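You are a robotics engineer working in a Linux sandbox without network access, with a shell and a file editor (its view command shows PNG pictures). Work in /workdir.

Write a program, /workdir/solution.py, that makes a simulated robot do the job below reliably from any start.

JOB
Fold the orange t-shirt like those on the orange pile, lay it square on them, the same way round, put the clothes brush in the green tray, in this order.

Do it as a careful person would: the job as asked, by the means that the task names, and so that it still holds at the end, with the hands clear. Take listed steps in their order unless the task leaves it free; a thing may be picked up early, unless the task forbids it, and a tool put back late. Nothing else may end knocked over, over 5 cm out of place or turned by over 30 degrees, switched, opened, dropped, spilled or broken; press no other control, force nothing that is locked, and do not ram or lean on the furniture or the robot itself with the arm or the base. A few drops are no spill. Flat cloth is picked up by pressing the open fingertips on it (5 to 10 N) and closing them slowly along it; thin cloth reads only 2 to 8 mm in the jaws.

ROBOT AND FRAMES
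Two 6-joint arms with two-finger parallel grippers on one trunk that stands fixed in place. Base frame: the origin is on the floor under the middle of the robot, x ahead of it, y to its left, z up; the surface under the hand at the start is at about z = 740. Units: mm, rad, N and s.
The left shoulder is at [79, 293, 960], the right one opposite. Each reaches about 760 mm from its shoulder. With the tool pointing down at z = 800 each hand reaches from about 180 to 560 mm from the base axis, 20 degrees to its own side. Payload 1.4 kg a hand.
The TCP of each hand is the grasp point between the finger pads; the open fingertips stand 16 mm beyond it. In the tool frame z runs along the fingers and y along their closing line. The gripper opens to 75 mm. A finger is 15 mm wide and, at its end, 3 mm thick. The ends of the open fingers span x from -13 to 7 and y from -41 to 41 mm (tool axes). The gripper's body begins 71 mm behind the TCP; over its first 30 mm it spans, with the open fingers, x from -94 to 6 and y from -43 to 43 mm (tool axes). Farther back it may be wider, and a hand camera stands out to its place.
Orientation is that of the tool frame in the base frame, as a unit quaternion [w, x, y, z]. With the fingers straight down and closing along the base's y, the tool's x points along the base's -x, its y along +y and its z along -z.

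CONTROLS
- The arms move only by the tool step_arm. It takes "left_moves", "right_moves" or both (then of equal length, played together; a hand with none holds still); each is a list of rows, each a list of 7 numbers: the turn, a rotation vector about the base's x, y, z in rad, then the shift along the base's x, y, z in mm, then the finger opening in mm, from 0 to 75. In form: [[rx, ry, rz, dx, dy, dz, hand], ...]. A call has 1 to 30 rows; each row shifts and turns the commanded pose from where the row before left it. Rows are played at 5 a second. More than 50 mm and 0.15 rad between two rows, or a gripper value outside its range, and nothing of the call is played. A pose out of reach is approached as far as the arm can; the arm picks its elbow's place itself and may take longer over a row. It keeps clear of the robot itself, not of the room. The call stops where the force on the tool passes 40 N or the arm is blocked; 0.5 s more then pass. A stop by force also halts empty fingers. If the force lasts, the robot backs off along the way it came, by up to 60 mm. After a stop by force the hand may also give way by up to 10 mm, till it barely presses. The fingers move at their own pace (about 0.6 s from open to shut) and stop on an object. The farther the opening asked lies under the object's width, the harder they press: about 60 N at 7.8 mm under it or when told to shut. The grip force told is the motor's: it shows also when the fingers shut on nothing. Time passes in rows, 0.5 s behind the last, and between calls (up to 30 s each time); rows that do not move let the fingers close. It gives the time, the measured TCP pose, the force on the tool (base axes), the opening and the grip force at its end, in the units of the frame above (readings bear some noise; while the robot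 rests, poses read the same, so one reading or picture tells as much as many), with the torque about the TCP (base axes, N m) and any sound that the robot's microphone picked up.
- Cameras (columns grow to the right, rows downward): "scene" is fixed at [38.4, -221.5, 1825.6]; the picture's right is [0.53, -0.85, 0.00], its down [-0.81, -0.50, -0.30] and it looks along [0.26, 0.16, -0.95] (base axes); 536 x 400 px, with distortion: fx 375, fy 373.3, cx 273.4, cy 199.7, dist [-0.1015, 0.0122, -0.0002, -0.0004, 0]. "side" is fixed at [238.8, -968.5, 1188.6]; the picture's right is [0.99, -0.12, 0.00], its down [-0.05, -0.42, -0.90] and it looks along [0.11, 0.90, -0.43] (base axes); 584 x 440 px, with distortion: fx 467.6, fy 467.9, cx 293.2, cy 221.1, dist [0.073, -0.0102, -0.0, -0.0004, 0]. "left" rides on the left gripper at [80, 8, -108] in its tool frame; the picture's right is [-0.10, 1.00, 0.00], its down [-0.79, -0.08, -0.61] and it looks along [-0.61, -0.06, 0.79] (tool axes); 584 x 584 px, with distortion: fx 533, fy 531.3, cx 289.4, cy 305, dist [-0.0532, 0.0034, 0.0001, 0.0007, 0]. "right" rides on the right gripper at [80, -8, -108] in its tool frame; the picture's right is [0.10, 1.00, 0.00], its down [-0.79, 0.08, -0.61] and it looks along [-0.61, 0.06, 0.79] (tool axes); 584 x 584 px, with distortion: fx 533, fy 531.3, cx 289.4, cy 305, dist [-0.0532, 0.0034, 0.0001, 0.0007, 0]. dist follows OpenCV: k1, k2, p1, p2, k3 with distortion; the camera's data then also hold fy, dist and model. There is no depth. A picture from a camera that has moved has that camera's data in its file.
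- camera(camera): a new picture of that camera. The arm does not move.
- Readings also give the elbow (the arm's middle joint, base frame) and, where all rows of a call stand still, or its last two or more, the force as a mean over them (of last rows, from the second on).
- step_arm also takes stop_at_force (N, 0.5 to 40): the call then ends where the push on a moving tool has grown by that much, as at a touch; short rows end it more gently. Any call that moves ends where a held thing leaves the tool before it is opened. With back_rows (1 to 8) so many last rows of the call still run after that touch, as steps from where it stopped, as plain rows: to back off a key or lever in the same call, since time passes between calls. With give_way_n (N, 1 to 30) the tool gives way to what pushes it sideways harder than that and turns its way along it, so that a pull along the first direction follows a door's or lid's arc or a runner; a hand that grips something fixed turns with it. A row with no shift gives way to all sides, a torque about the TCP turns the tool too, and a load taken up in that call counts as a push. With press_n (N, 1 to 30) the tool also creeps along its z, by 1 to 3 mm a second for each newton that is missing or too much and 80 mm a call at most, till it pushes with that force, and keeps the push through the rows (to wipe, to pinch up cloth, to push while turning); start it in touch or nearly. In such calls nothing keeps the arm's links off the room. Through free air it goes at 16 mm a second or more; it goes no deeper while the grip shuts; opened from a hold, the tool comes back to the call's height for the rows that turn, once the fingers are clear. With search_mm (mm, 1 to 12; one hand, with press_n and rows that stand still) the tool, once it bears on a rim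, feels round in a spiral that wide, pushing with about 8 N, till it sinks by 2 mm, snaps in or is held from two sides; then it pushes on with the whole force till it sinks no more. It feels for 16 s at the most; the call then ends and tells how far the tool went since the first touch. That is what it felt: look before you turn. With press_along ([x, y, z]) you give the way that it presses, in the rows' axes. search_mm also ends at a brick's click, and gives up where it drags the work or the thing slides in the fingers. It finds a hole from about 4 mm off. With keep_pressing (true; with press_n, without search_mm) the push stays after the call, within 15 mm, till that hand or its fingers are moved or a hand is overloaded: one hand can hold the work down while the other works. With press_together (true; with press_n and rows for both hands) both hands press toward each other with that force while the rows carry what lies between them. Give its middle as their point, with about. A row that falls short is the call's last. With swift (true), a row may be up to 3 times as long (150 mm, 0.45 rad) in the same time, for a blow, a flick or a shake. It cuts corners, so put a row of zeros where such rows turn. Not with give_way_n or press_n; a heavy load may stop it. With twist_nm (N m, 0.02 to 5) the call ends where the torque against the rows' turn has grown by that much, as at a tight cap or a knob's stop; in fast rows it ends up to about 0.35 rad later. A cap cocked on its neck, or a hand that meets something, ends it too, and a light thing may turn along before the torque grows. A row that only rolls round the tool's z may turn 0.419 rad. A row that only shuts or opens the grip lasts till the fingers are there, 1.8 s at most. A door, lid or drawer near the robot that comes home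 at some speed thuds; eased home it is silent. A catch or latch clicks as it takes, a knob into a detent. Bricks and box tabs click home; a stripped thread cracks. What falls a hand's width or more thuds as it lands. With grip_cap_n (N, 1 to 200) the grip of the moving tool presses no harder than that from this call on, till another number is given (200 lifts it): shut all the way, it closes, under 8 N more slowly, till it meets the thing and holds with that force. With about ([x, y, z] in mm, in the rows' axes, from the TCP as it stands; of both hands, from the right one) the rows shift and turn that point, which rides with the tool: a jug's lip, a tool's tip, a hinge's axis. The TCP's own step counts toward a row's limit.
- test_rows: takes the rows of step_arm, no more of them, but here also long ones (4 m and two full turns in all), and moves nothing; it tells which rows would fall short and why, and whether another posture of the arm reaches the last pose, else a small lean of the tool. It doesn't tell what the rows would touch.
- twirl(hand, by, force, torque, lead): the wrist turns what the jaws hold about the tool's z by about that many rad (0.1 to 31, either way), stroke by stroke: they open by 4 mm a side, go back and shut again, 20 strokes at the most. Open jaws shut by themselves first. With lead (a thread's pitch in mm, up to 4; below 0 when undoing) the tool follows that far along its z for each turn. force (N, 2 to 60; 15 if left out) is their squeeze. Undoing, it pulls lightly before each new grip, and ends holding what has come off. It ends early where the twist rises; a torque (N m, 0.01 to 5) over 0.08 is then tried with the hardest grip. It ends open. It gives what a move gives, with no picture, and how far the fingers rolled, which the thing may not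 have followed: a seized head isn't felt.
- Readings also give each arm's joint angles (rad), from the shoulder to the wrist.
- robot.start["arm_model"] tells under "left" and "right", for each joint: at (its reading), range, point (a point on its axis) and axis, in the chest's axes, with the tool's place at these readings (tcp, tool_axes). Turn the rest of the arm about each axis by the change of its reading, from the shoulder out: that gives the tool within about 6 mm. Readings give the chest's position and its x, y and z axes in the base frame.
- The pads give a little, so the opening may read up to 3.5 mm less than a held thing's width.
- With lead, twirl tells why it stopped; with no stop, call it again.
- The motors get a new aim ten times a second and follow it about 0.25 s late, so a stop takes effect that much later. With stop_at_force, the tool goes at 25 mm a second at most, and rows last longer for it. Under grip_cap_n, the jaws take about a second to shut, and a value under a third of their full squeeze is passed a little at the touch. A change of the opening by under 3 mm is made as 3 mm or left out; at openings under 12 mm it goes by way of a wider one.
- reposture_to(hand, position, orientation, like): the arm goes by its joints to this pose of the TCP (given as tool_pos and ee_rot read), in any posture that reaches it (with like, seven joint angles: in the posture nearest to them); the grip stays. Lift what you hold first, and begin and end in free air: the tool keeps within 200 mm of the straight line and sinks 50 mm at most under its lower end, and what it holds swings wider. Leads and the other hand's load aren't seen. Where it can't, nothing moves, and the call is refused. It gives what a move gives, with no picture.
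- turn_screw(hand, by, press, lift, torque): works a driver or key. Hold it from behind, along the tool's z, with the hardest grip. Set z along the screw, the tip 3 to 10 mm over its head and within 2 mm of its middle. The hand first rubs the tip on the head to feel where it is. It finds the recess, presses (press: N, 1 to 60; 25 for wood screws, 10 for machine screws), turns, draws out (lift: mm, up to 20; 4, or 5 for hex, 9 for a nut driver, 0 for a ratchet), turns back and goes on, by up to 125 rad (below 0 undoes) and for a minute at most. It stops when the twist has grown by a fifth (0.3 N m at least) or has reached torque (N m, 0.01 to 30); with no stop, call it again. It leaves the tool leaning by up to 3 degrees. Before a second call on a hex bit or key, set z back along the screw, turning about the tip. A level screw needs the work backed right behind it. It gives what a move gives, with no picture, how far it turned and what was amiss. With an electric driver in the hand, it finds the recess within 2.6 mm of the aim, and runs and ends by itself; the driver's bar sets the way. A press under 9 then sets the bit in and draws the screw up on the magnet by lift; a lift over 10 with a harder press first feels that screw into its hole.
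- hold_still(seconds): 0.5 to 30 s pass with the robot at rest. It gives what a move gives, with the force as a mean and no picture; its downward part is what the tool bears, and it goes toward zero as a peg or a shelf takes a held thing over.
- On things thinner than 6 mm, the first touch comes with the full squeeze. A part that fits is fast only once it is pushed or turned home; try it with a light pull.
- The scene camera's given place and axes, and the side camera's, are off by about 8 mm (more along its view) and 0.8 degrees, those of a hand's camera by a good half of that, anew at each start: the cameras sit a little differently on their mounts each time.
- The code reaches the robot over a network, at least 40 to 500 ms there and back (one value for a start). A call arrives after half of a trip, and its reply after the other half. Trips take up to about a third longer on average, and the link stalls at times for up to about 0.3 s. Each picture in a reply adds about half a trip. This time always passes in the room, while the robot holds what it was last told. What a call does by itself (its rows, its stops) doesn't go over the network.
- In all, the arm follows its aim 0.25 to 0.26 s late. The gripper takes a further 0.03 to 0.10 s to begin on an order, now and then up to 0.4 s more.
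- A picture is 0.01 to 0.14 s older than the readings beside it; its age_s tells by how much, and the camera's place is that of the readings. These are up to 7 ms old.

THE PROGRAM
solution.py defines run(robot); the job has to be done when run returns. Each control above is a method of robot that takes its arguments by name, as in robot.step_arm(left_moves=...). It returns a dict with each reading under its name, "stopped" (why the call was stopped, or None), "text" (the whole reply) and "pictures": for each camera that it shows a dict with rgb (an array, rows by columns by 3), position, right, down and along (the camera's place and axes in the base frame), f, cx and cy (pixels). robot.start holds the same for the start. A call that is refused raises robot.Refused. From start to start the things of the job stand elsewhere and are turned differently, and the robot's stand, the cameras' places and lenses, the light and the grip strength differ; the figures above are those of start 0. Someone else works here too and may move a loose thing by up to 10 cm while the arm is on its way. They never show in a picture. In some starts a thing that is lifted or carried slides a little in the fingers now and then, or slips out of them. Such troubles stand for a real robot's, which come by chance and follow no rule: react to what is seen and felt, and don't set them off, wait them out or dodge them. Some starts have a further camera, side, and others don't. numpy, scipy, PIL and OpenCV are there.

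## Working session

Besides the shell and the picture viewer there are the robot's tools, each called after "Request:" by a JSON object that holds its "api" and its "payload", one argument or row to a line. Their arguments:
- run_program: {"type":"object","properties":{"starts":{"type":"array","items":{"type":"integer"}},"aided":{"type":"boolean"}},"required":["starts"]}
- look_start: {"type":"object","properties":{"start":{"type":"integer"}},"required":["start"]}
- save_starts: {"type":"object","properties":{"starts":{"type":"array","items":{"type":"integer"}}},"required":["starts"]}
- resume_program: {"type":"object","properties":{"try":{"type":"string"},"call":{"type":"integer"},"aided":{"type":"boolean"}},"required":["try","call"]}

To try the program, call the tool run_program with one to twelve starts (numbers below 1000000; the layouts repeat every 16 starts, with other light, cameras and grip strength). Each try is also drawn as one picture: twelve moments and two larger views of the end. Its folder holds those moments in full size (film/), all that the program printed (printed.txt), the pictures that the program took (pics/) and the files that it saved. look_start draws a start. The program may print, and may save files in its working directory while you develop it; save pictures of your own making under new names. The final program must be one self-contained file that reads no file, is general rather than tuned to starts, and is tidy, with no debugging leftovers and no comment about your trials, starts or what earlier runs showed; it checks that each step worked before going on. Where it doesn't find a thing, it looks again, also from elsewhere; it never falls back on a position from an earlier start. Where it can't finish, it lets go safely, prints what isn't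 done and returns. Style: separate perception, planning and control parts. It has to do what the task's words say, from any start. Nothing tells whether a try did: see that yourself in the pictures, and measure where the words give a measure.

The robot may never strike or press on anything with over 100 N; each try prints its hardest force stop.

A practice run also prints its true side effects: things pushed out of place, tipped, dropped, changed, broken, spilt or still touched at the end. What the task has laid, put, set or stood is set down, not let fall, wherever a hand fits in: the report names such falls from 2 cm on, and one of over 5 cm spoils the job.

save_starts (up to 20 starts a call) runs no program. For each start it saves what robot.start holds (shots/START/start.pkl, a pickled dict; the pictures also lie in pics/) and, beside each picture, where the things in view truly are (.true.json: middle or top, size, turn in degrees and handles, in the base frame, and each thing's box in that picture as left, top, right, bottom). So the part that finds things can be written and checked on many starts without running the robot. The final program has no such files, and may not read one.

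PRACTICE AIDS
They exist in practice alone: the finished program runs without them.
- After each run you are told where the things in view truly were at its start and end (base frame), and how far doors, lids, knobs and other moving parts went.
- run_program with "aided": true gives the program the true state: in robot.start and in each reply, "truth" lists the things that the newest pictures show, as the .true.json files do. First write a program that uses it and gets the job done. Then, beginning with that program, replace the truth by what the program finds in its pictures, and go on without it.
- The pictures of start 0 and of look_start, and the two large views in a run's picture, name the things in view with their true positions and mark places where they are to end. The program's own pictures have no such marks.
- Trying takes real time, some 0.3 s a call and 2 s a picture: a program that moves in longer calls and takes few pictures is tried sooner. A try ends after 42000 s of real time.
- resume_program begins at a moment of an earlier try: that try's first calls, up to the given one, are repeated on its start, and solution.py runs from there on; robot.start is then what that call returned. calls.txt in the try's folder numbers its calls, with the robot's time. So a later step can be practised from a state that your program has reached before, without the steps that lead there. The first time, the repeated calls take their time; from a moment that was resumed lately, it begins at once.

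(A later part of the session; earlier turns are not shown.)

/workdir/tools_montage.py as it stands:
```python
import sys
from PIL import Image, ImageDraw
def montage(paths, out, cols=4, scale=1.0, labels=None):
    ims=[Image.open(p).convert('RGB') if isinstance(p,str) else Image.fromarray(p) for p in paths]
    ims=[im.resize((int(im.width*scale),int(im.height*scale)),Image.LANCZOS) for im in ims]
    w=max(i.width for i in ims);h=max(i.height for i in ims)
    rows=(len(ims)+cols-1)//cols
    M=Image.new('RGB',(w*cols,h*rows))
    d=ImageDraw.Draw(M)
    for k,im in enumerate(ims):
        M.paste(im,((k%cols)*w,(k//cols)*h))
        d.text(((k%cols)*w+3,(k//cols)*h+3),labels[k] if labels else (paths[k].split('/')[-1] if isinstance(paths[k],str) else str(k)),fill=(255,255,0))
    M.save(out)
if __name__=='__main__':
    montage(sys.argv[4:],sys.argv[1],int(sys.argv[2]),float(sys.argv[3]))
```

View /workdir/tmp/a.png

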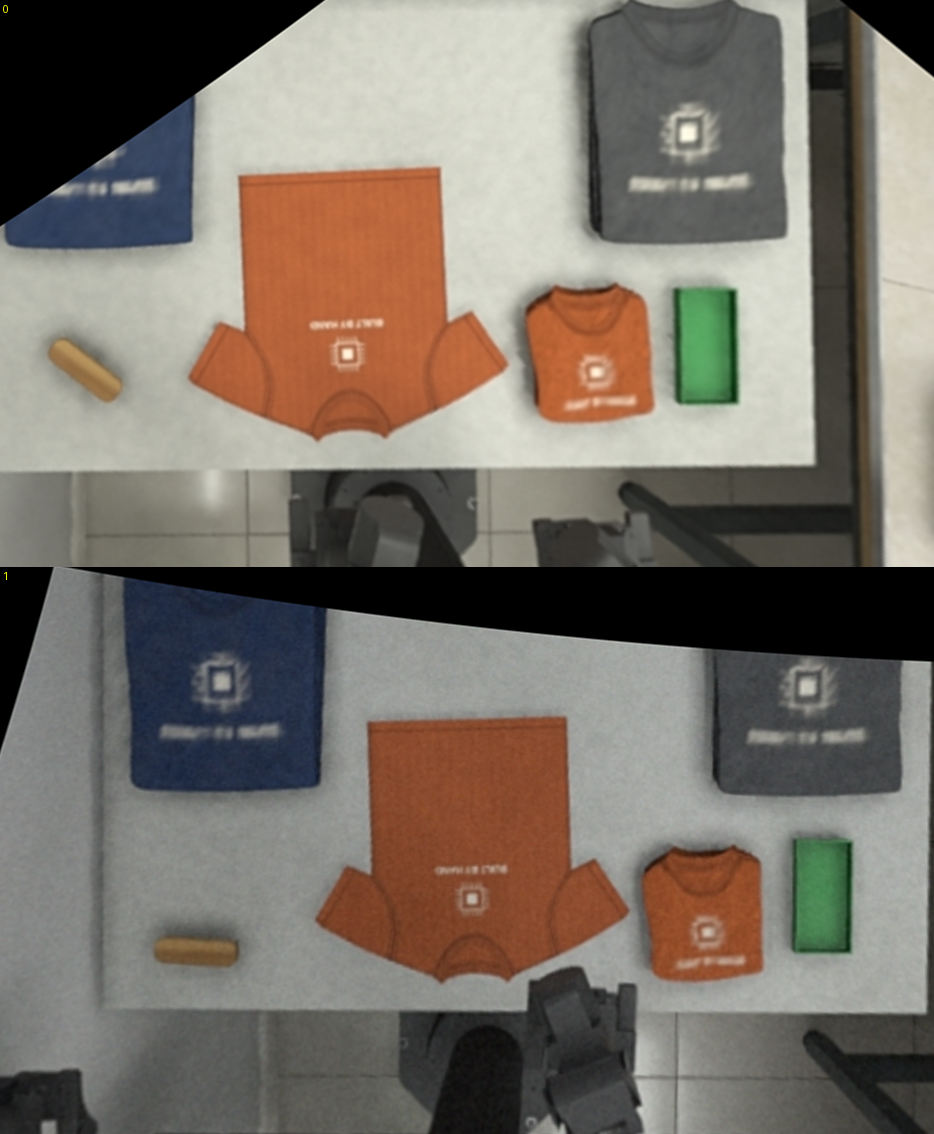

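```bash
cd /workdir; mkdir -p src exp
cat > exp/base.py <<'E'
import math, time
import numpy as np
import cv2
from scipy.spatial.transform import Rotation as Rot

SIDES = ("left", "right")
DOWN = np.array([[-1.0, 0, 0], [0, 1, 0], [0, 0, -1]])

def unit(v):
    v = np.asarray(v, float)
    return v / (np.linalg.norm(v) + 1e-12)

def quat_to_matrix(q):
    return Rot.from_quat([q[1], q[2], q[3], q[0]]).as_matrix()

def rotvec(v):
    return Rot.from_rotvec(v).as_matrix()

def tool_axes(yaw=0.0, lean=0.0):
    """Fingers down; yaw about the vertical, then the fingertips lean forward by lean."""
    return rotvec([0, 0, yaw]) @ rotvec([0, -lean, 0]) @ DOWN

class Rig:
    def __init__(self, robot):
        self.robot = robot
        self.last = robot.start
        self.aim = {s: (self.pos(s), self.rot(s)) for s in SIDES}
        self.grip = {s: 75.0 for s in SIDES}
        self.n = 0
    def pos(self, s):
        return np.array(self.last[s + "_tool_pos"], float)
    def rot(self, s):
        return quat_to_matrix(self.last[s + "_ee_rot"])
    def force(self, s):
        return np.array(self.last[s + "_wrist_force"], float)
    def width(self, s):
        return self.last[s + "_width"]
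    def log(self, tag, sides=SIDES):
        r = self.last
        out = f"[{self.n}] {tag} t={r['clock']} stop={r.get('stopped')}"
        for s in sides:
            e = Rot.from_matrix(self.rot(s) @ self.aim[s][1].T).as_rotvec()
            out += f"\n    {s[0]} pos={self.pos(s)} err={np.round(self.pos(s)-self.aim[s][0],1)} rerr={np.round(np.degrees(e),1)} F={self.force(s)} w={self.width(s)} g={r[s+'_finger_force']}"
        print(out)
    def step(self, tag="", **kw):
        self.last = self.robot.step_arm(**kw)
        self.n += 1
        self.log(tag, [s for s in SIDES if s + "_moves" in kw])
        return self.last
    def move(self, goals, speed=40.0, tag="move", still=0, from_measured=False, **kw):
        """goals: side -> (pos, rot, grip)"""
        n = 1
        d = {}
        for s, (p, R, g) in goals.items():
            p0, R0 = (self.pos(s), self.rot(s)) if from_measured else self.aim[s]
            p = p0 if p is None else np.array(p, float)
            R = R0 if R is None else R
            g = self.grip[s] if g is None else g
            rv = Rot.from_matrix(R @ R0.T).as_rotvec()
            d[s] = (rv, p - p0, g)
            n = max(n, math.ceil(np.linalg.norm(p - p0) / speed), math.ceil(np.linalg.norm(rv) / 0.13))
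            self.aim[s] = (p, R)
            self.grip[s] = g
        rows = {s + "_moves": [[*(rv / n), *(dp / n), g]] * n + [[0, 0, 0, 0, 0, 0, g]] * still for s, (rv, dp, g) in d.items()}
        rows = {k: [[float(x) for x in r] for r in v] for k, v in rows.items()}
        return self.step(tag, **rows, **kw)
    def look(self, cam):
        r = self.robot.camera(camera=cam)
        self.n += 1
        return r
E
cat > exp/e1.py <<'E'
def run(robot):
    g = Rig(robot)
    t = robot.start["truth"]
    print(t)
    r = g.move({"left": ([330, 230, 850], tool_axes(0), 40), "right": ([250, -480, 1000], tool_axes(-0.6), 75)})
    print(r["text"]); print(r.keys(), list(r["pictures"]))
    g.move({"left": (None, None, None)})
    g.move({"left": (None, None, None)}, still=3)
    g.look("left")
    g.move({"left": ([370, 225, 790], tool_axes(0), 40)}, still=2)
    g.look("left")
    r = g.move({"left": ([370, 225, 735], None, None)}, speed=4, stop_at_force=6, tag="touch")
    print(r["text"])
    g.look("left")
    g.look("side")
    r = g.step("press", left_moves=[[0,0,0,0,0,0,40]]*4+[[0,0,0,0,0,0,w] for w in (35,30,25,20,15,10,5,0,0,0)], press_n=7)
    print(r["text"])
    g.look("left")
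    g.grip["left"] = 0
    g.aim["left"] = (g.pos("left"), g.rot("left"))
    g.move({"left": ([370, 200, 830], None, None)}, speed=15, still=2)
    g.look("left")
    g.look("side")
    g.move({"left": ([370, 100, 900], None, None)}, speed=15, still=2)
    g.look("side")
    g.move({"left": ([420, 0, 1050], None, None)}, speed=15, still=2)
    g.look("side")
    g.move({"left": ([500, -50, 800], None, None)}, speed=15, still=2)
    g.look("side")
    g.move({"left": (None, None, 40)}, still=4)
    g.move({"left": ([500, -50, 900], None, None)}, speed=15, still=2)
    g.move({"left": ([250, 480, 1000], tool_axes(0.6), None)})
    r = g.look("scene")
    print(r["truth"])
E
cat exp/base.py exp/e1.py > solution.py
```

```text
(no output)
```

Request:
{"api": "run_program", "payload": {
  "starts": [0],
  "aided": true
}}

```text
start 0: the program ran to its end; ended at 40 s after 24 calls; force stops 1, the hardest at 40 N; side effects: none; picture: runs/003_start0/film.png
truly, at the start (base frame, mm): orange shop t-shirt middle [462.0, 35.0, 742.0], its own corners (two of the hem, then the upper outer ends) [[672.0, -109.0, 742.0], [662.0, 192.0, 743.0], [353.0, 261.0, 743.0], [369.0, -199.0, 743.0]], the middle of its top edge [282.0, 29.0, 742.0], 100% lying open; clothes brush middle [363.0, 385.0, 755.0], turned -51.0 degrees; green tray top [405.0, -495.0, 744.0], turned -90.0 degrees; folded orange t-shirt middle [377.0, -326.0, 770.0], turned -76.0 degrees; folded orange t-shirt middle [384.0, -327.0, 750.0], turned -78.0 degrees
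truly, at the end (base frame, mm): orange shop t-shirt middle [460.0, -5.0, 749.0], its own corners (two of the hem, then the upper outer ends) [[663.0, -100.0, 742.0], [534.0, 147.0, 742.0], [433.0, 58.0, 763.0], [361.0, -184.0, 742.0]], the middle of its top edge [303.0, 37.0, 756.0], 64% lying open; clothes brush middle [363.0, 385.0, 755.0], turned -51.0 degrees; green tray top [405.0, -495.0, 744.0], turned -90.0 degrees; green tray middle [405.0, -495.0, 750.0], turned -90.0 degrees; folded orange t-shirt middle [377.0, -326.0, 770.0], turned -76.0 degrees; folded orange t-shirt middle [384.0, -327.0, 750.0], turned -78.0 degrees
0.0, 1.611, 1.401, 1.571, -0.127]
right_elbow: [100.1, -335.9, 1222.1]
left joints allow a turn about the tool's z of: [2.269, -1.92]
chest position: [-0.0, -0.2, 960.1]
chest axes: [[1.0, 0.0, 0.0001], [0.0, 1.0, 0.0001], [-0.0001, -0.0001, 1.0]]
[12] move t=18.5 stop=None
    l pos=[370.4 200.3 824.6] err=[ 0.4  0.3 -5.4] rerr=[ 0.1 -0.2 -0.5] F=[ 0.4 -0.1 -2.1] w=2.9 g=60.0
[15] move t=22.5 stop=None
    l pos=[370.8 100.2 897.2] err=[ 0.8  0.2 -2.8] rerr=[-0.  -0.5 -0.6] F=[-4.   2.2 -0.1] w=2.9 g=60.1
[17] move t=25.2 stop=None
    l pos=[392.3  55.5 965.1] err=[-27.7  55.5 -84.9] rerr=[-0.  -0.5 -0.6] F=[-4.6  3.7 -2.8] w=2.9 g=59.9
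[19] move t=30.5 stop=stopped in row 19 (left hand): the force on the tool passed its limit at 40 N (the readings are from after the stop); the commanded pose is now the measured one
    l pos=[444.4  17.2 766.3] err=[-55.6  67.2 -33.7] rerr=[ 1.1  5.3 -0.5] F=[ 2.3  1.4 13.4] w=2.9 g=60.2
[21] move t=34.4 stop=None
    l pos=[444.   17.6 772.4] err=[-56.   67.6 -27.6] rerr=[ 1.1  5.4 -0.5] F=[0.5 0.2 0.3] w=39.8 g=0.1
[22] move t=35.9 stop=None
    l pos=[444.4  18.3 787.5] err=[ -55.6   68.3 -112.5] rerr=[ 1.4  4.7 -0.6] F=[ 0.3  0.3 -2.2] w=39.9 g=0.1
[23] move t=39.9 stop=stopped in row 15 (left hand): the arm was blocked (forearm on something outside); the commanded pose is now the measured one
    l pos=[215.3 489.4 884.9] err=[ -34.7    9.4 -115.1] rerr=[-2.7  5.9 -4.8] F=[-1.8 -3.4  0.3] w=39.9 g=0.1
[{'name': 'orange shop t-shirt', 'centre': [460.0, -5.0, 749.0], 'corners': [[534.0, 147.0, 742.0], [270.0, -4.0, 754.0], [371.0, -192.0, 742.0], [663.0, -100.0, 742.0]], 'top_z': 790.0, 'own_corners': [[663.0, -100.0, 742.0], [534.0, 147.0, 742.0], [433.0, 58.0, 763.0], [361.0, -184.0, 742.0]], 'lies_open': 0.64, 'neck': [303.0, 37.0, 756.0]}, {'name': 'clothes brush', 'centre': [363.0, 385.0, 755.0], 'size': [38.0, 120.0, 31.0], 'yaw': -51.0, 'tilt': 0, 'foot_top_z': [740.0, 771.0]}, {'name': 'green tray', 'top': [405.0, -495.0, 744.0], 'size': [78.0, 164.0], 'yaw': -90.0}, {'name': 'green tray', 'centre': [405.0, -495.0, 750.0], 'size': [84.0, 170.0, 20.0], 'yaw': -90.0, 'tilt': 0, 'foot_top_z': [740.0, 760.0]}, {'name': 'folded orange t-shirt', 'centre': [377.0, -326.0, 770.0], 'size': [180.0, 199.0, 20.0], 'yaw': -76.0, 'tilt': 0, 'foot_top_z': [760.0, 781.0]}, {'name': 'folded orange t-shirt', 'centre': [384.0, -327.0, 750.0], 'size': [180.0, 199.0, 20.0], 'yaw':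 -78.0, 'tilt': 0, 'foot_top_z': [737.0, 762.0]}]
```

```bash
cd /workdir; ls runs/003_start0 runs/003_start0/*/ | head -70; cat runs/003_start0/calls.txt | cut -c1-200; sed -n 2,90p runs/003_start0/printed.txt | cut -c1-300
```

```text
runs/003_start0:
calls.txt
film
film.png
pics
printed.txt
solution.py

runs/003_start0/film/:
00_0s.png
01_5s.png
02_5s.png
03_11s.png
04_16s.png
05_22s.png
06_22s.png
07_31s.png
08_36s.png
09_40s.png
10_40s.png
11_40s.png

runs/003_start0/pics/:
000_left.json
000_left.png
000_right.json
000_right.png
000_scene.json
000_scene.png
000_side.json
000_side.png
005_left.json
005_left.png
007_left.json
007_left.png
010_left.json
010_left.png
011_side.json
011_side.png
013_left.json
013_left.png
016_left.json
016_left.png
017_side.json
017_side.png
020_side.json
020_side.png
022_side.json
022_side.png
025_side.json
025_side.png
030_scene.json
030_scene.png
1 2.5 s step_arm
2 3.5 s step_arm
3 5.2 s step_arm
4 5.5 s camera
5 7.3 s step_arm
6 7.6 s camera
7 10.8 s step_arm
8 11.1 s camera
9 11.6 s camera
10 15.6 s step_arm
11 15.9 s camera
12 18.5 s step_arm
13 18.8 s camera
14 19.3 s camera
15 22.5 s step_arm
16 22.8 s camera
17 25.2 s step_arm
18 25.5 s camera
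19 30.5 s step_arm
20 30.9 s camera
21 34.4 s step_arm
22 35.9 s step_arm
23 39.9 s step_arm
24 40.2 s camera
[1] move t=2.5 stop=None
    l pos=[330.3 229.3 851.1] err=[ 0.3 -0.7  1.1] rerr=[0.3 0.  0.2] F=[ 1.1 -0.9  0.5] w=40.0 g=0.1
    r pos=[ 250.5 -479.4  999.5] err=[ 0.5  0.6 -0.5] rerr=[ 0.   0.  -0.3] F=[-3.2  2.9 -2.5] w=75.0 g=0.1
clock: 2.5
left_tool_pos: [330.3, 229.3, 851.1]
left_ee_rot: [0.0, -0.002, 1.0, 0.003]
left_wrist_force: [1.1, -0.9, 0.5]
left_torque: [0.04, 0.02, 0.02]
left_width: 40.0
left_finger_force: 0.1
left_joint angles: [0.223, 0.311, 0.0, 1.997, 0.836, 1.576, 0.227]
left_elbow: [158.3, 278.0, 1211.0]
right_tool_pos: [250.5, -479.4, 999.5]
right_ee_rot: [0.0, 0.298, 0.954, 0.0]
right_wrist_force: [-3.2, 2.9, -2.5]
right_torque: [0.05, 0.0, -0.03]
right_width: 75.0
right_finger_force: 0.1
right_joint angles: [-0.735, 0.127, 0.0, 1.613, 1.401, 1.571, -0.129]
right_elbow: [100.1, -335.9, 1222.1]
left joints allow a turn about the tool's z of: [2.443, -1.92]
right joints allow a turn about the tool's z of: [2.269, -1.92]
chest position: [0.1, -0.2, 960.1]
chest axes: [[1.0, 0.0, 0.0], [0.0, 1.0, 0.0], [0.0, 0.0, 1.0]]
dict_keys(['stopped', 'text', 'clock', 'left_tool_pos', 'left_ee_rot', 'left_wrist_force', 'left_torque', 'left_width', 'left_finger_force', 'left_joint angles', 'left_elbow', 'right_tool_pos', 'right_ee_rot', 'right_wrist_force', 'right_torque', 'right_width', 'right_finger_force', 'right_joint ang
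[2] move t=3.5 stop=None
    l pos=[329.8 229.2 850.7] err=[-0.2 -0.8  0.7] rerr=[0.3 0.1 0.2] F=[ 0.  -0.1 -0.4] w=40.0 g=0.1
[3] move t=5.2 stop=None
    l pos=[329.8 229.2 850.7] err=[-0.2 -0.8  0.7] rerr=[0.3 0.1 0.1] F=[ 1.5 -0.3  1.2] w=40.0 g=0.1
[5] move t=7.3 stop=None
    l pos=[368.7 223.5 791. ] err=[-1.3 -1.5  1. ] rerr=[0.3 0.  0.1] F=[-3.6 -0.2  1. ] w=40.0 g=0.0
[7] touch t=10.8 stop=stopped in row 11 (left hand): the force on the tool changed by as much as was asked; the commanded pose now lies on the row's line, as far along as the tool got
    l pos=[370.4 223.9 758.1] err=[ 0.4 -1.1 23.1] rerr=[0.2 0.  0. ] F=[-0.2 -0.7  2.5] w=40.0 g=0.0
clock: 10.8
left_tool_pos: [370.4, 223.9, 758.1]
left_ee_rot: [0.0, 0.0, 1.0, 0.002]
left_wrist_force: [-0.2, -0.7, 2.5]
left_torque: [-0.05, 0.02, -0.02]
left_width: 40.0
left_finger_force: 0.0
left_joint angles: [0.213, 0.644, 0.0, 1.92, 0.578, 1.574, 0.213]
left_elbow: [235.1, 262.0, 1171.0]
right_tool_pos: [250.5, -479.8, 999.7]
right_ee_rot: [0.001, 0.299, 0.954, 0.0]
right_wrist_force: [-0.1, 0.5, 0.4]
right_torque: [0.01, -0.02, -0.01]
right_width: 75.0
right_finger_force: 0.0
right_joint angles: [-0.735, 0.127, 0.0, 1.611, 1.401, 1.571, -0.127]
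right_elbow: [100.1, -335.9, 1222.1]
left joints allow a turn about the tool's z of: [2.269, -1.92]
chest position: [0.1, -0.2, 960.1]
chest axes: [[1.0, 0.0, 0.0], [0.0, 1.0, 0.0], [0.0, 0.0, 1.0]]
stopped in row 11 (left hand): the force on the tool changed by as much as was asked; the commanded pose now lies on the row's line, as far along as the tool got
[10] press t=15.6 stop=None
    l pos=[369.8 223.2 756.8] err=[-0.2 -1.8 21.8] rerr=[-0.6  0.3  0.2] F=[-2.8  0.3  7.4] w=2.9 g=60.1
clock: 15.6
left_tool_pos: [369.8, 223.2, 756.8]
left_ee_rot: [-0.003, -0.002, 1.0, -0.005]
left_wrist_force: [-2.8, 0.3, 7.4]
left_mean force: [-1.01, -0.14, 8.69]
left_torque: [-0.03, 0.0, -0.01]
left_width: 2.9
left_finger_force: 60.1
left_joint angles: [0.208, 0.649, 0.0, 1.92, 0.576, 1.559, 0.211]
left_elbow: [235.9, 263.0, 1169.9]
right_tool_pos: [250.5, -479.8, 999.7]
right_ee_rot: [0.001, 0.299, 0.954, 0.0]
right_wrist_force: [0.7, 0.3, -0.4]
right_mean force: [-0.32, 0.19, -0.11]
right_torque: [-0.03, 0.02, 0.0]
right_width: 75.0
right_finger_force: 0.1
right_joint angles: [-0.735, 0.127, 0.0, 1.611, 1.401, 1.571, -0.127]
right_elbow: [100.1, -335.9, 1222.1]
left joints allow a turn about the tool's z of: [2.269, -1.92]
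chest position: [-0.0, -0.2, 960.1]
chest axes: [[1.0, 0.0, 0.0001], [0.0, 1.0, 0.0001], [-0.0001, -0.0001, 1.0]]
[12] move t=18.5 stop=None
    l pos=[370.4 200.3 824.6] err=[ 0.4  0.3 -5.4] rerr=[ 0.1 -0.2 -0.5] F=[ 0.4 -0.1 -2.1] w=2.9 g=60.0
[15] move t=22.5 stop=None
    l pos=[370.8 100.2 897.2] err=[ 0.8  0.2 -2.8] rerr=[-0.  -0.5 -0.6] F=[-4.   2.2 -0.1] w=2.9 g=60.1
[17] move t=25.2 stop=None
    l pos=[392.3  55.5 965.1] err=[-27.7  55.5 -84.9] rerr=[-0.  -0.5 -0.6] F=[-4.6  3.7 -2.8] w=2.9 g=59.9
[19] move t=30.5 stop=stopped in row 19 (left hand): the force on the tool passed its limit at 40 N (the readings are from after the stop); the commanded pose is now the measured one
    l pos=[444.4  17.2 766.3] err=[-55.6  67.2 -33.7] rerr=[ 1.1  5.3 -0.5] F=[ 2.3  1.4 13.4] w=2.9 g=60.2
[21] move t=34.4 stop=None
    l pos=[444.   17.6 772.4] err=[-56.   67.6 -27.6] rerr=[ 1.1  5.4 -0.5] F=[0.5 0.2 0.3] w=39.8 g=0.1
[22] move t=35.9 stop=None
```

View /workdir/runs/003_start0/film.png

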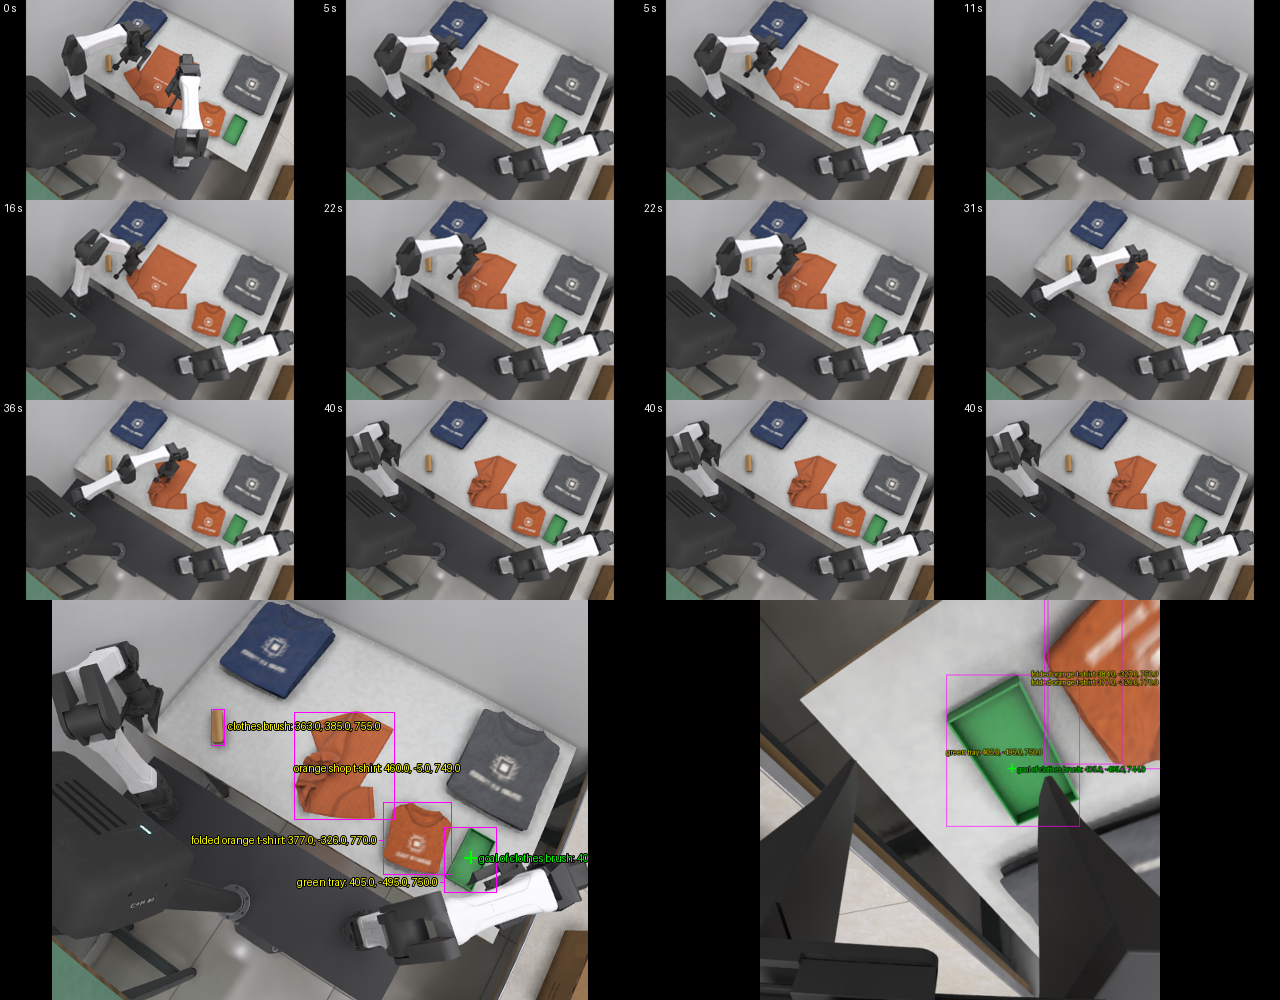

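```bash
cd /workdir; sed -n 90,130p runs/003_start0/printed.txt | cut -c1-300 | head -3; P=runs/003_start0/pics; python3 tools_montage.py tmp/a.png 3 0.9 $P/007_left.png $P/010_left.png $P/013_left.png $P/016_left.png $P/017_side.png $P/020_side.png $P/022_side.png $P/025_side.png $P/030_scene.png
```

```text
[22] move t=35.9 stop=None
    l pos=[444.4  18.3 787.5] err=[ -55.6   68.3 -112.5] rerr=[ 1.4  4.7 -0.6] F=[ 0.3  0.3 -2.2] w=39.9 g=0.1
[23] move t=39.9 stop=stopped in row 15 (left hand): the arm was blocked (forearm on something outside); the commanded pose is now the measured one
```

View /workdir/tmp/a.png

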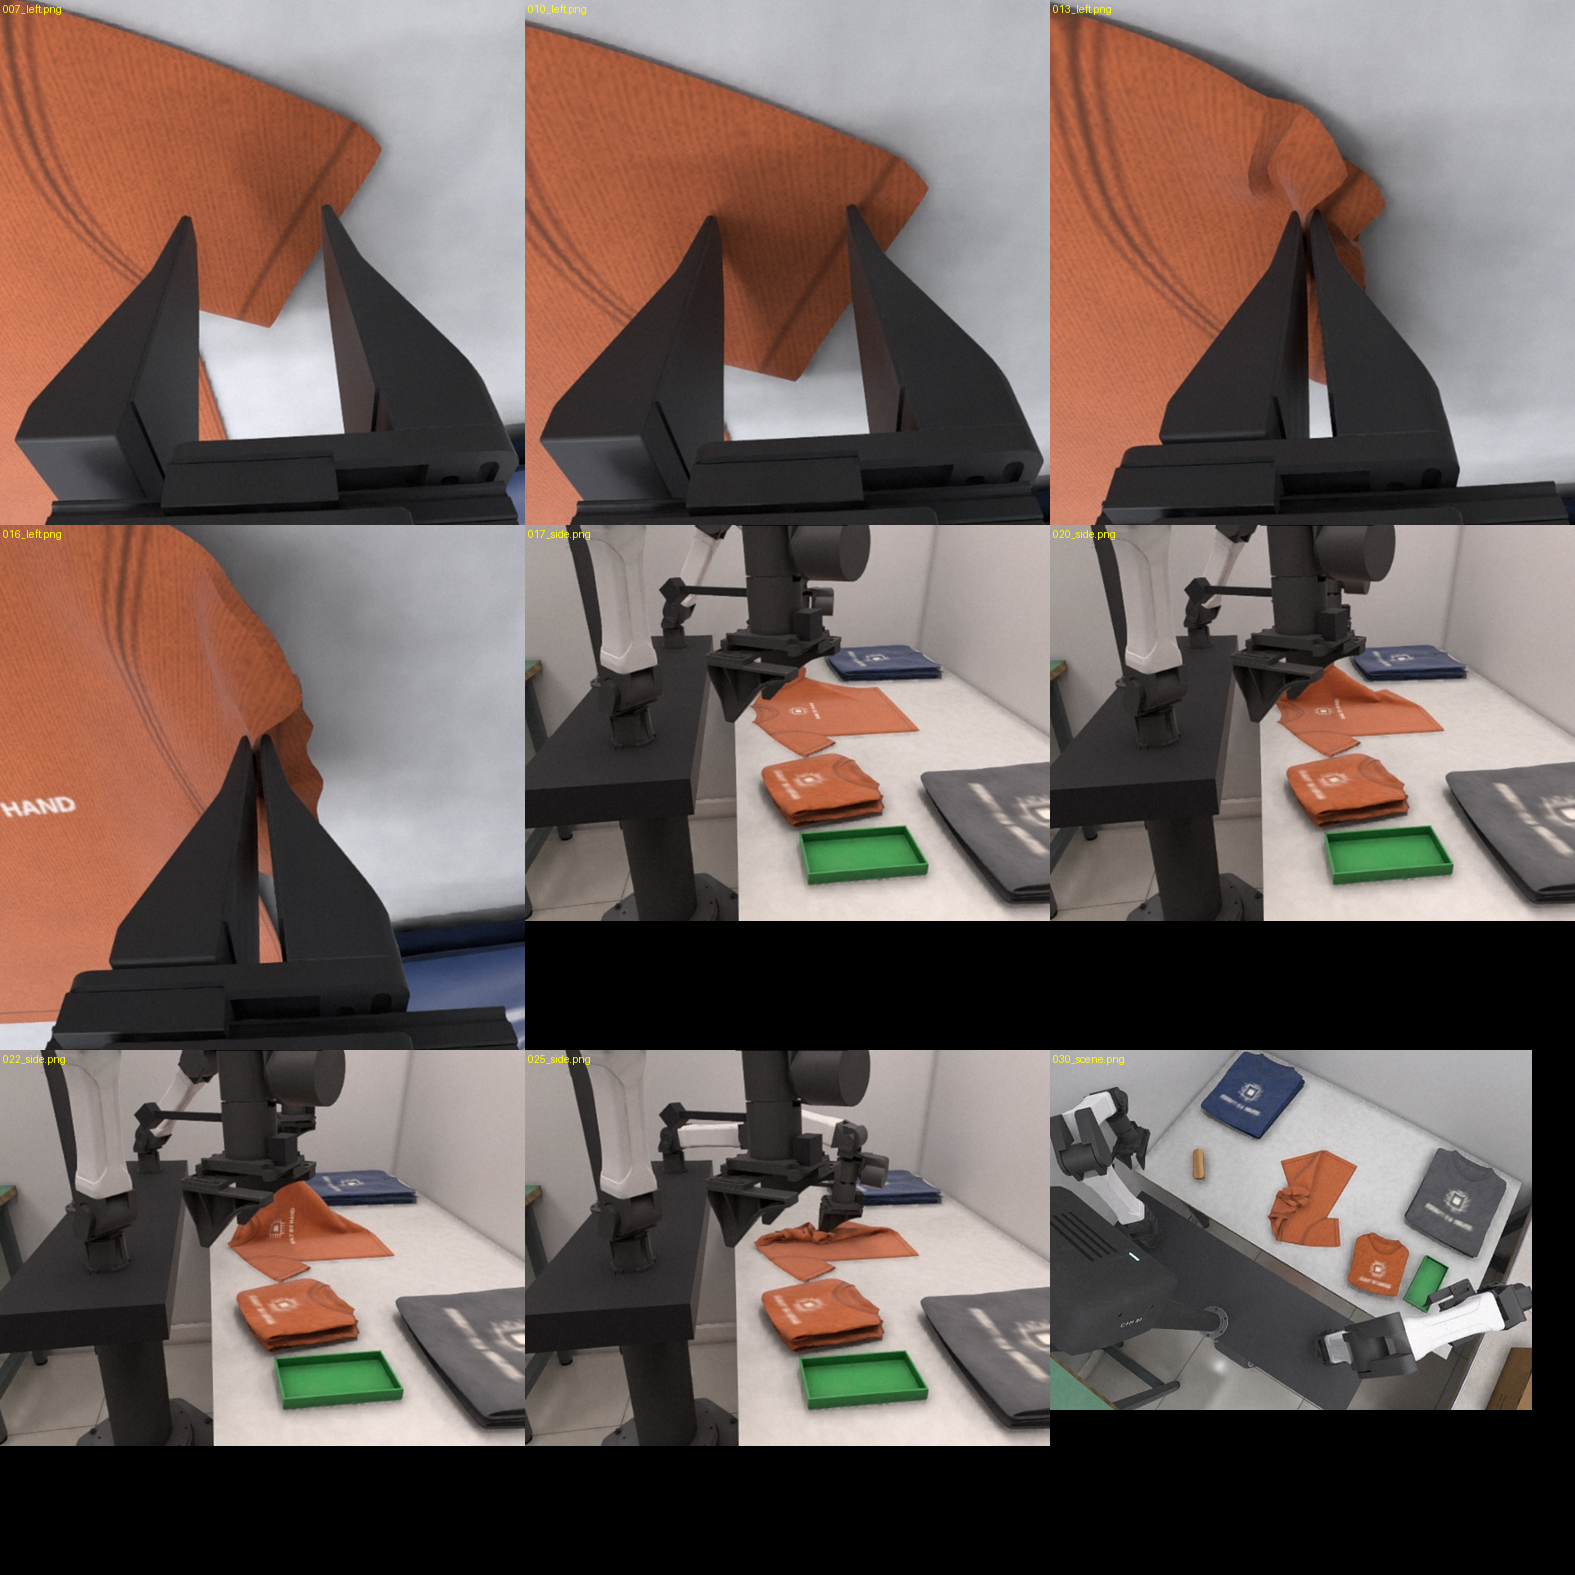

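```bash
cd /workdir
cat > exp/base.py <<'E'
import math, time
import numpy as np
import cv2
from scipy.spatial.transform import Rotation as Rot

SIDES = ("left", "right")
DOWN = np.array([[-1.0, 0, 0], [0, 1, 0], [0, 0, -1]])
UP = np.array([0.0, 0, 1])
rad = math.radians

def unit(v):
    v = np.asarray(v, float)
    return v / (np.linalg.norm(v) + 1e-12)

def quat_to_matrix(q):
    return Rot.from_quat([q[1], q[2], q[3], q[0]]).as_matrix()

def rotvec(v):
    return Rot.from_rotvec(v).as_matrix()

def tool_axes(yaw=0.0, lean=0.0, roll=0.0):
    """Fingers down; yaw about the vertical, then the fingertips lean forward by lean."""
    return rotvec([0, 0, yaw]) @ rotvec([0, -lean, 0]) @ rotvec([roll, 0, 0]) @ DOWN

class Kin:
    """Closed-form geometry of one arm, measured from the arm model."""
    def __init__(self, model, chest):
        pt = np.array(model["point"]) + chest
        ax = np.array(model["axis"])
        tcp = np.array(model["tcp"]) + chest
        tool = np.array(model["tool_axes"])
        self.base = pt[0][:2]
        self.shoulder_r = np.linalg.norm(pt[1][:2] - self.base)
        self.shoulder_z = pt[1][2]
        self.upper = np.linalg.norm(pt[3] - pt[1])
        self.fore = np.linalg.norm(pt[4] - pt[3])
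        wrist = pt[5] + ax[5] * ((pt[6] - pt[5]) @ ax[5])
        self.link = np.linalg.norm(wrist - pt[4])
        self.wrist_in_tool = tool @ (wrist - tcp)
        self.model = model
        self.pt, self.ax, self.tcp, self.tool = pt, ax, tcp, tool
        self.zero = np.zeros(4)
        at = np.array(model["at"])
        a = self.angles(tcp, tool.T)[0]
        self.a0, self.at = a, at
    def angles(self, p, R):
        w = p + R @ self.wrist_in_tool
        out = unit([*(w[:2] - self.base), 0])
        lat = np.cross(UP, out)
        z = R[:, 2]
        side = math.asin(np.clip(z @ lat, -1, 1))
        lean = math.atan2(z @ out, -z[2])
        r = np.linalg.norm(w[:2] - self.base) - self.shoulder_r - self.link * math.sin(lean)
        h = w[2] - self.shoulder_z + self.link * math.cos(lean)
        d = math.hypot(r, h)
        slack = self.upper + self.fore - d
        c = lambda a, b, o: math.acos(np.clip((a * a + b * b - o * o) / (2 * a * b), -1, 1))
        up_elev = math.atan2(h, r) + c(self.upper, d, self.fore)
        fore_elev = math.atan2(h, r) - c(self.fore, d, self.upper)
        x0 = -(out * math.cos(lean) + UP * math.sin(lean))
        roll = math.atan2(R[:, 0] @ np.cross(z, x0), R[:, 0] @ x0)
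        return np.array([math.atan2(out[1], out[0]), math.pi / 2 - up_elev, up_elev - fore_elev, fore_elev + math.pi / 2 - lean, side, roll]), slack
    def joints(self, p, R):
        a, slack = self.angles(np.asarray(p, float), R)
        q2 = self.at[1] + a[1] - self.a0[1]
        q3 = self.at[3] + a[2] - self.a0[2]
        q4 = self.at[4] + a[3] - self.a0[3]
        return np.array([a[0], q2, q3, q4, a[4], a[5]]), slack
    def margin(self, p, R):
        """Positive where the pose is within reach; about millimetres."""
        q, slack = self.joints(p, R)
        return min(slack - 4, 200 * (1.50 - abs(q[3])), 200 * (1.45 - abs(q[4])), 200 * (2.0 - abs(q[5])), 200 * (3.0 - q[2]), 200 * (2.0 - q[1]), 200 * (q[1] + 1.4))
    def bearing(self, p):
        return math.atan2(p[1] - self.base[1], p[0] - self.base[0])
    def least_lean(self, p, yaw, want=12.0):
        best = max(range(0, 91), key=lambda d: (min(self.margin(p, tool_axes(yaw, rad(d))), want), -d))
        return rad(best)

class Rig:
    def __init__(self, robot):
        self.robot = robot
        self.last = robot.start
        self.grip = {s: 75.0 if self.width(s) > 70 else (0.0 if self.width(s) < 10 else self.width(s)) for s in SIDES}
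        self.n = 0
        chest = np.array([0, 0, 960.0])
        model = robot.start.get("arm_model") or ARM_MODEL
        self.kin = {s: Kin(model[s], chest) for s in SIDES}
    def pos(self, s):
        return np.array(self.last[s + "_tool_pos"], float)
    def rot(self, s):
        return quat_to_matrix(self.last[s + "_ee_rot"])
    def tip(self, s):
        return self.pos(s) + 16 * self.rot(s)[:, 2]
    def force(self, s):
        return np.array(self.last[s + "_wrist_force"], float)
    def width(self, s):
        return self.last[s + "_width"]
    def log(self, tag, sides=SIDES, aims=None):
        r = self.last
        out = f"[{self.n}] {tag} t={r['clock']}" + (f" STOP={r.get('stopped')[:90]}" if r.get('stopped') else "")
        for s in sides:
            out += f" | {s[0]} tip={np.round(self.tip(s),1)}"
            if aims and s in aims:
                e = Rot.from_matrix(self.rot(s) @ aims[s][1].T).as_rotvec()
                out += f" err={np.round(self.pos(s)-aims[s][0]).astype(int)} {np.degrees(np.linalg.norm(e)):.0f}d"
            out += f" F={np.round(self.force(s)).astype(int)} w={self.width(s)}"
        print(out)
    def step(self, tag="", aims=None, **kw):
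        self.last = self.robot.step_arm(**kw)
        self.n += 1
        self.log(tag, [s for s in SIDES if s + "_moves" in kw], aims)
        return self.last
    def path(self, paths, speed=40.0, tag="move", still=0, grip=None, **kw):
        """paths: side -> list of (fingertip position, axes); the lists are equally long."""
        for s, w in (grip or {}).items():
            self.grip[s] = w
        cur = {s: (self.tip(s), self.rot(s)) for s in paths}
        poses = {s: [(self.pos(s), self.rot(s))] for s in paths}
        for k in range(len(next(iter(paths.values())))):
            n, d = 1, {}
            for s in paths:
                p, R = paths[s][k]
                p = cur[s][0] if p is None else np.array(p, float)
                R = cur[s][1] if R is None else R
                rv = Rot.from_matrix(R @ cur[s][1].T).as_rotvec()
                d[s] = (p, R, rv)
                n = max(n, math.ceil(np.linalg.norm(p - cur[s][0]) / speed), math.ceil(np.linalg.norm(rv) / 0.13))
            for s, (p, R, rv) in d.items():
                for i in range(1, n + 1):
                    Ri = rotvec(rv * i / n) @ cur[s][1]
                    pi = cur[s][0] + (p - cur[s][0]) * i / n - 16 * Ri[:, 2]
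                    poses[s].append((pi, Ri))
                cur[s] = (p, R)
        rows = {}
        for s, ps in poses.items():
            m = min(self.kin[s].margin(*q) for q in ps[1:])
            if m < 0:
                print("   !! reach", s, tag, round(m))
            rows[s] = [[*map(float, Rot.from_matrix(b[1] @ a[1].T).as_rotvec()), *map(float, b[0] - a[0]), float(self.grip[s])] for a, b in zip(ps, ps[1:])]
            rows[s] += [[0, 0, 0, 0, 0, 0, float(self.grip[s])]] * still
        total = len(next(iter(rows.values())))
        for i in range(0, total, 30):
            r = self.step(tag, {s: poses[s][-1] for s in poses}, **{s + "_moves": rows[s][i:i + 30] for s in rows}, **kw)
            if r["stopped"]:
                break
        return r
    def move(self, goals, **kw):
        return self.path({s: [g] for s, g in goals.items()}, **kw)
    def look(self, cam):
        r = self.robot.camera(camera=cam)
        self.n += 1
        return r
    def truth(self, cam="scene"):
        r = self.look(cam)
        for t in r.get("truth", []):
            if t["name"] == "orange shop t-shirt":
                print("   truth", {k: v for k, v in t.items() if k not in ("name", "box")})
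                return t
    def touch(self, s, depth=40, force=5):
        return self.move({s: (self.tip(s) - [0, 0, depth], None)}, speed=4, stop_at_force=force, tag="touch")
    def pinch(self, s, press=7, rate=4):
        w = self.grip[s]
        ws = [w] * 2 + [max(0.0, x) for x in np.arange(w - rate, -rate, -rate)] + [0.0] * 2
        self.grip[s] = 0.0
        return self.step("pinch", **{s + "_moves": [[0, 0, 0, 0, 0, 0, float(x)] for x in ws]}, press_n=press, press_along=[0, 0, -1])
    def open(self, widths):
        self.grip.update(widths)
        return self.step("open", **{s + "_moves": [[0, 0, 0, 0, 0, 0, float(w)]] * 2 for s, w in widths.items()})
    def aim(self, s, p, yaw=None, lean=None):
        p = np.array(p, float)
        yaw = self.kin[s].bearing(p) if yaw is None else yaw
        if lean is None:
            lean = self.kin[s].least_lean(p + [0, 0, 16], yaw)
        return p, tool_axes(yaw, lean)
    def park(self, sides=SIDES):
        self.move({s: self.aim(s, [260, 330 * (1 if s == "left" else -1), 980], lean=rad(10)) for s in sides}, tag="park")

def shirt_frame(t):
    c = np.array(t["own_corners"], float)
    neck = np.array(t["neck"], float)
    hem = (c[0] + c[1]) / 2
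    u = unit(hem - neck); u[2] = 0
    v = np.cross(UP, u)
    return lambda a, b, z=742: np.array([*(neck + a * u + b * v)[:2], z])
E
python3 - <<'E'
import pickle,json
s=pickle.load(open('shots/0/start.pkl','rb'))
open('exp/base.py','a').write("\nARM_MODEL = "+repr(s['arm_model'])+"\n")
E
cat > tmp/t.py <<'E'
exec(open('exp/base.py').read())
import pickle
class R: pass
r=R(); r.start=pickle.load(open('shots/0/start.pkl','rb'))
g=Rig(r)
k=g.kin['left']; print(k.upper,k.fore,k.link,k.wrist_in_tool,k.shoulder_r)
print(k.joints(np.array([370.4, 223.9, 758.1]),DOWN),'[0.213, 0.644, 0.0, 1.92, 0.578, 1.574, 0.213]')
print(g.kin['right'].joints(np.array([250.5, -479.8, 999.7]),quat_to_matrix([0.001, 0.299, 0.954, 0.0])),'[-0.735, 0.127, 0.0, 1.611, 1.401, 1.571, -0.127]')
print(k.joints(np.array([392.3,55.5,965.1]),DOWN))
for z in (742,800,900,1000,1100,1200):
    out=[]
    for lean in (-30,0,20,30,40,45,60,75,90):
        Rm=tool_axes(0,rad(lean)); ok=[d for d in range(100,800,5) if k.margin(np.array([60+d,300,z])-16*Rm[:,2],Rm)>0]
        out.append(f"{lean}:{ok[0]}-{ok[-1]}" if ok else f"{lean}:-")
    print(z,*out)
E
python3 tmp/t.py
```

```text
263.99829544904264 252.28937750131294 73.97829885604837 [-4.40153730e+01  7.76483713e-02 -1.66290197e+02] 20.017991907281797
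(array([-0.21129889,  0.64440553,  1.92048508,  0.57663454,  0.        ,
       -0.21129889]), np.float64(171.685890669939)) [0.213, 0.644, 0.0, 1.92, 0.578, 1.574, 0.213]
(array([-7.35431625e-01,  1.27136331e-01,  1.61160435e+00,  1.40110091e+00,
        8.37052996e-04, -1.27990384e-01]), np.float64(116.61722905609787)) [-0.735, 0.127, 0.0, 1.611, 1.401, 1.571, -0.127]
(array([-0.57603396,  0.76277539,  0.8303933 ,  1.54835646,  0.        ,
       -0.57603396]), np.float64(22.327396800026634))
742 -30:100-345 0:100-485 20:160-575 30:210-620 40:250-660 45:270-680 60:345-725 75:495-755 90:610-755
800 -30:100-320 0:100-475 20:100-565 30:165-615 40:230-655 45:255-675 60:320-730 75:440-765 90:590-775
900 -30:100-220 0:100-435 20:100-535 30:100-585 40:115-635 45:140-655 60:205-720 75:345-765 90:495-785
1000 -30:- 0:155-295 20:100-480 30:100-535 40:100-585 45:100-615 60:155-685 75:230-745 90:330-780
1100 -30:- 0:- 20:- 30:165-445 40:115-510 45:100-540 60:140-630 75:165-700 90:230-750
1200 -30:- 0:- 20:- 30:- 40:- 45:225-410 60:140-530 75:165-630 90:185-700
```

```bash
cd /workdir; cat > exp/e2.py <<'E'
def grab(g, goals, opening=30):
    g.path({s: [g.aim(s, p + [0, 0, 60], lean=l, yaw=y), g.aim(s, p + [0, 0, 14], lean=l, yaw=y)] for s, (p, y, l) in goals.items()}, grip={s: opening for s in goals}, tag="approach")
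    for s in goals:
        g.touch(s)
        g.pinch(s)

def run(robot):
    g = Rig(robot)
    t = [t for t in robot.start["truth"] if t["name"] == "orange shop t-shirt"][0]
    P = shirt_frame(t)
    if t["neck"][0] > 260:
        b = {"left": 90, "right": -90}
        grab(g, {s: (P(28, b[s]), rad(-20 if s == "left" else 20), rad(5)) for s in SIDES})
        g.look("left")
        path = {s: [] for s in SIDES}
        for k in range(1, 13):
            th = math.pi * k / 12
            for s in SIDES:
                path[s].append(g.aim(s, P(190 - 162 * math.cos(th), b[s], 742 + 135 * math.sin(th) + 10 * k / 12), yaw=rad(-20 if s == "left" else 20), lean=rad(5 + 33 * k / 12)))
        g.path({s: path[s][:6] for s in SIDES}, speed=25)
        g.look("side")
        g.path({s: path[s][6:] for s in SIDES}, speed=25)
        g.look("side")
        g.open({"left": 30, "right": 30})
        g.move({s: (g.tip(s) + [-30, 0, 100], None) for s in SIDES})
        g.look("left")
    else:
        a = {"left": 362, "right": 30}
        yaw = {"left": rad(-20), "right": rad(30)}
        lean = {"left": rad(28), "right": rad(10)}
        grab(g, {s: (P(a[s], 90), yaw[s], lean[s]) for s in SIDES}, 20)
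        g.look("left"); g.look("right")
        h = 160
        arc = lambda s, th: g.aim(s, P(a[s], 90 - h + h * math.cos(th), 742 + h * math.sin(th)), yaw[s], lean[s] + (th / 8 if s == "left" else 0))
        g.path({s: [arc(s, rad(d)) for d in range(10, 91, 10)] for s in SIDES}, speed=30, still=3)
        g.look("side"); g.look("scene")
        g.path({s: [arc(s, rad(d)) for d in [80, 70, 60, 50, 40, 30, 20, 10, 2]] for s in SIDES}, speed=20)
        g.open({"left": 30, "right": 30})
        g.move({s: (g.tip(s) + [0, 0, 100], None) for s in SIDES})
        g.look("left"); g.look("right")
    g.park()
    g.truth()
    g.look("side")
E
cat exp/base.py exp/e2.py > solution.py
```

```text
(no output)
```

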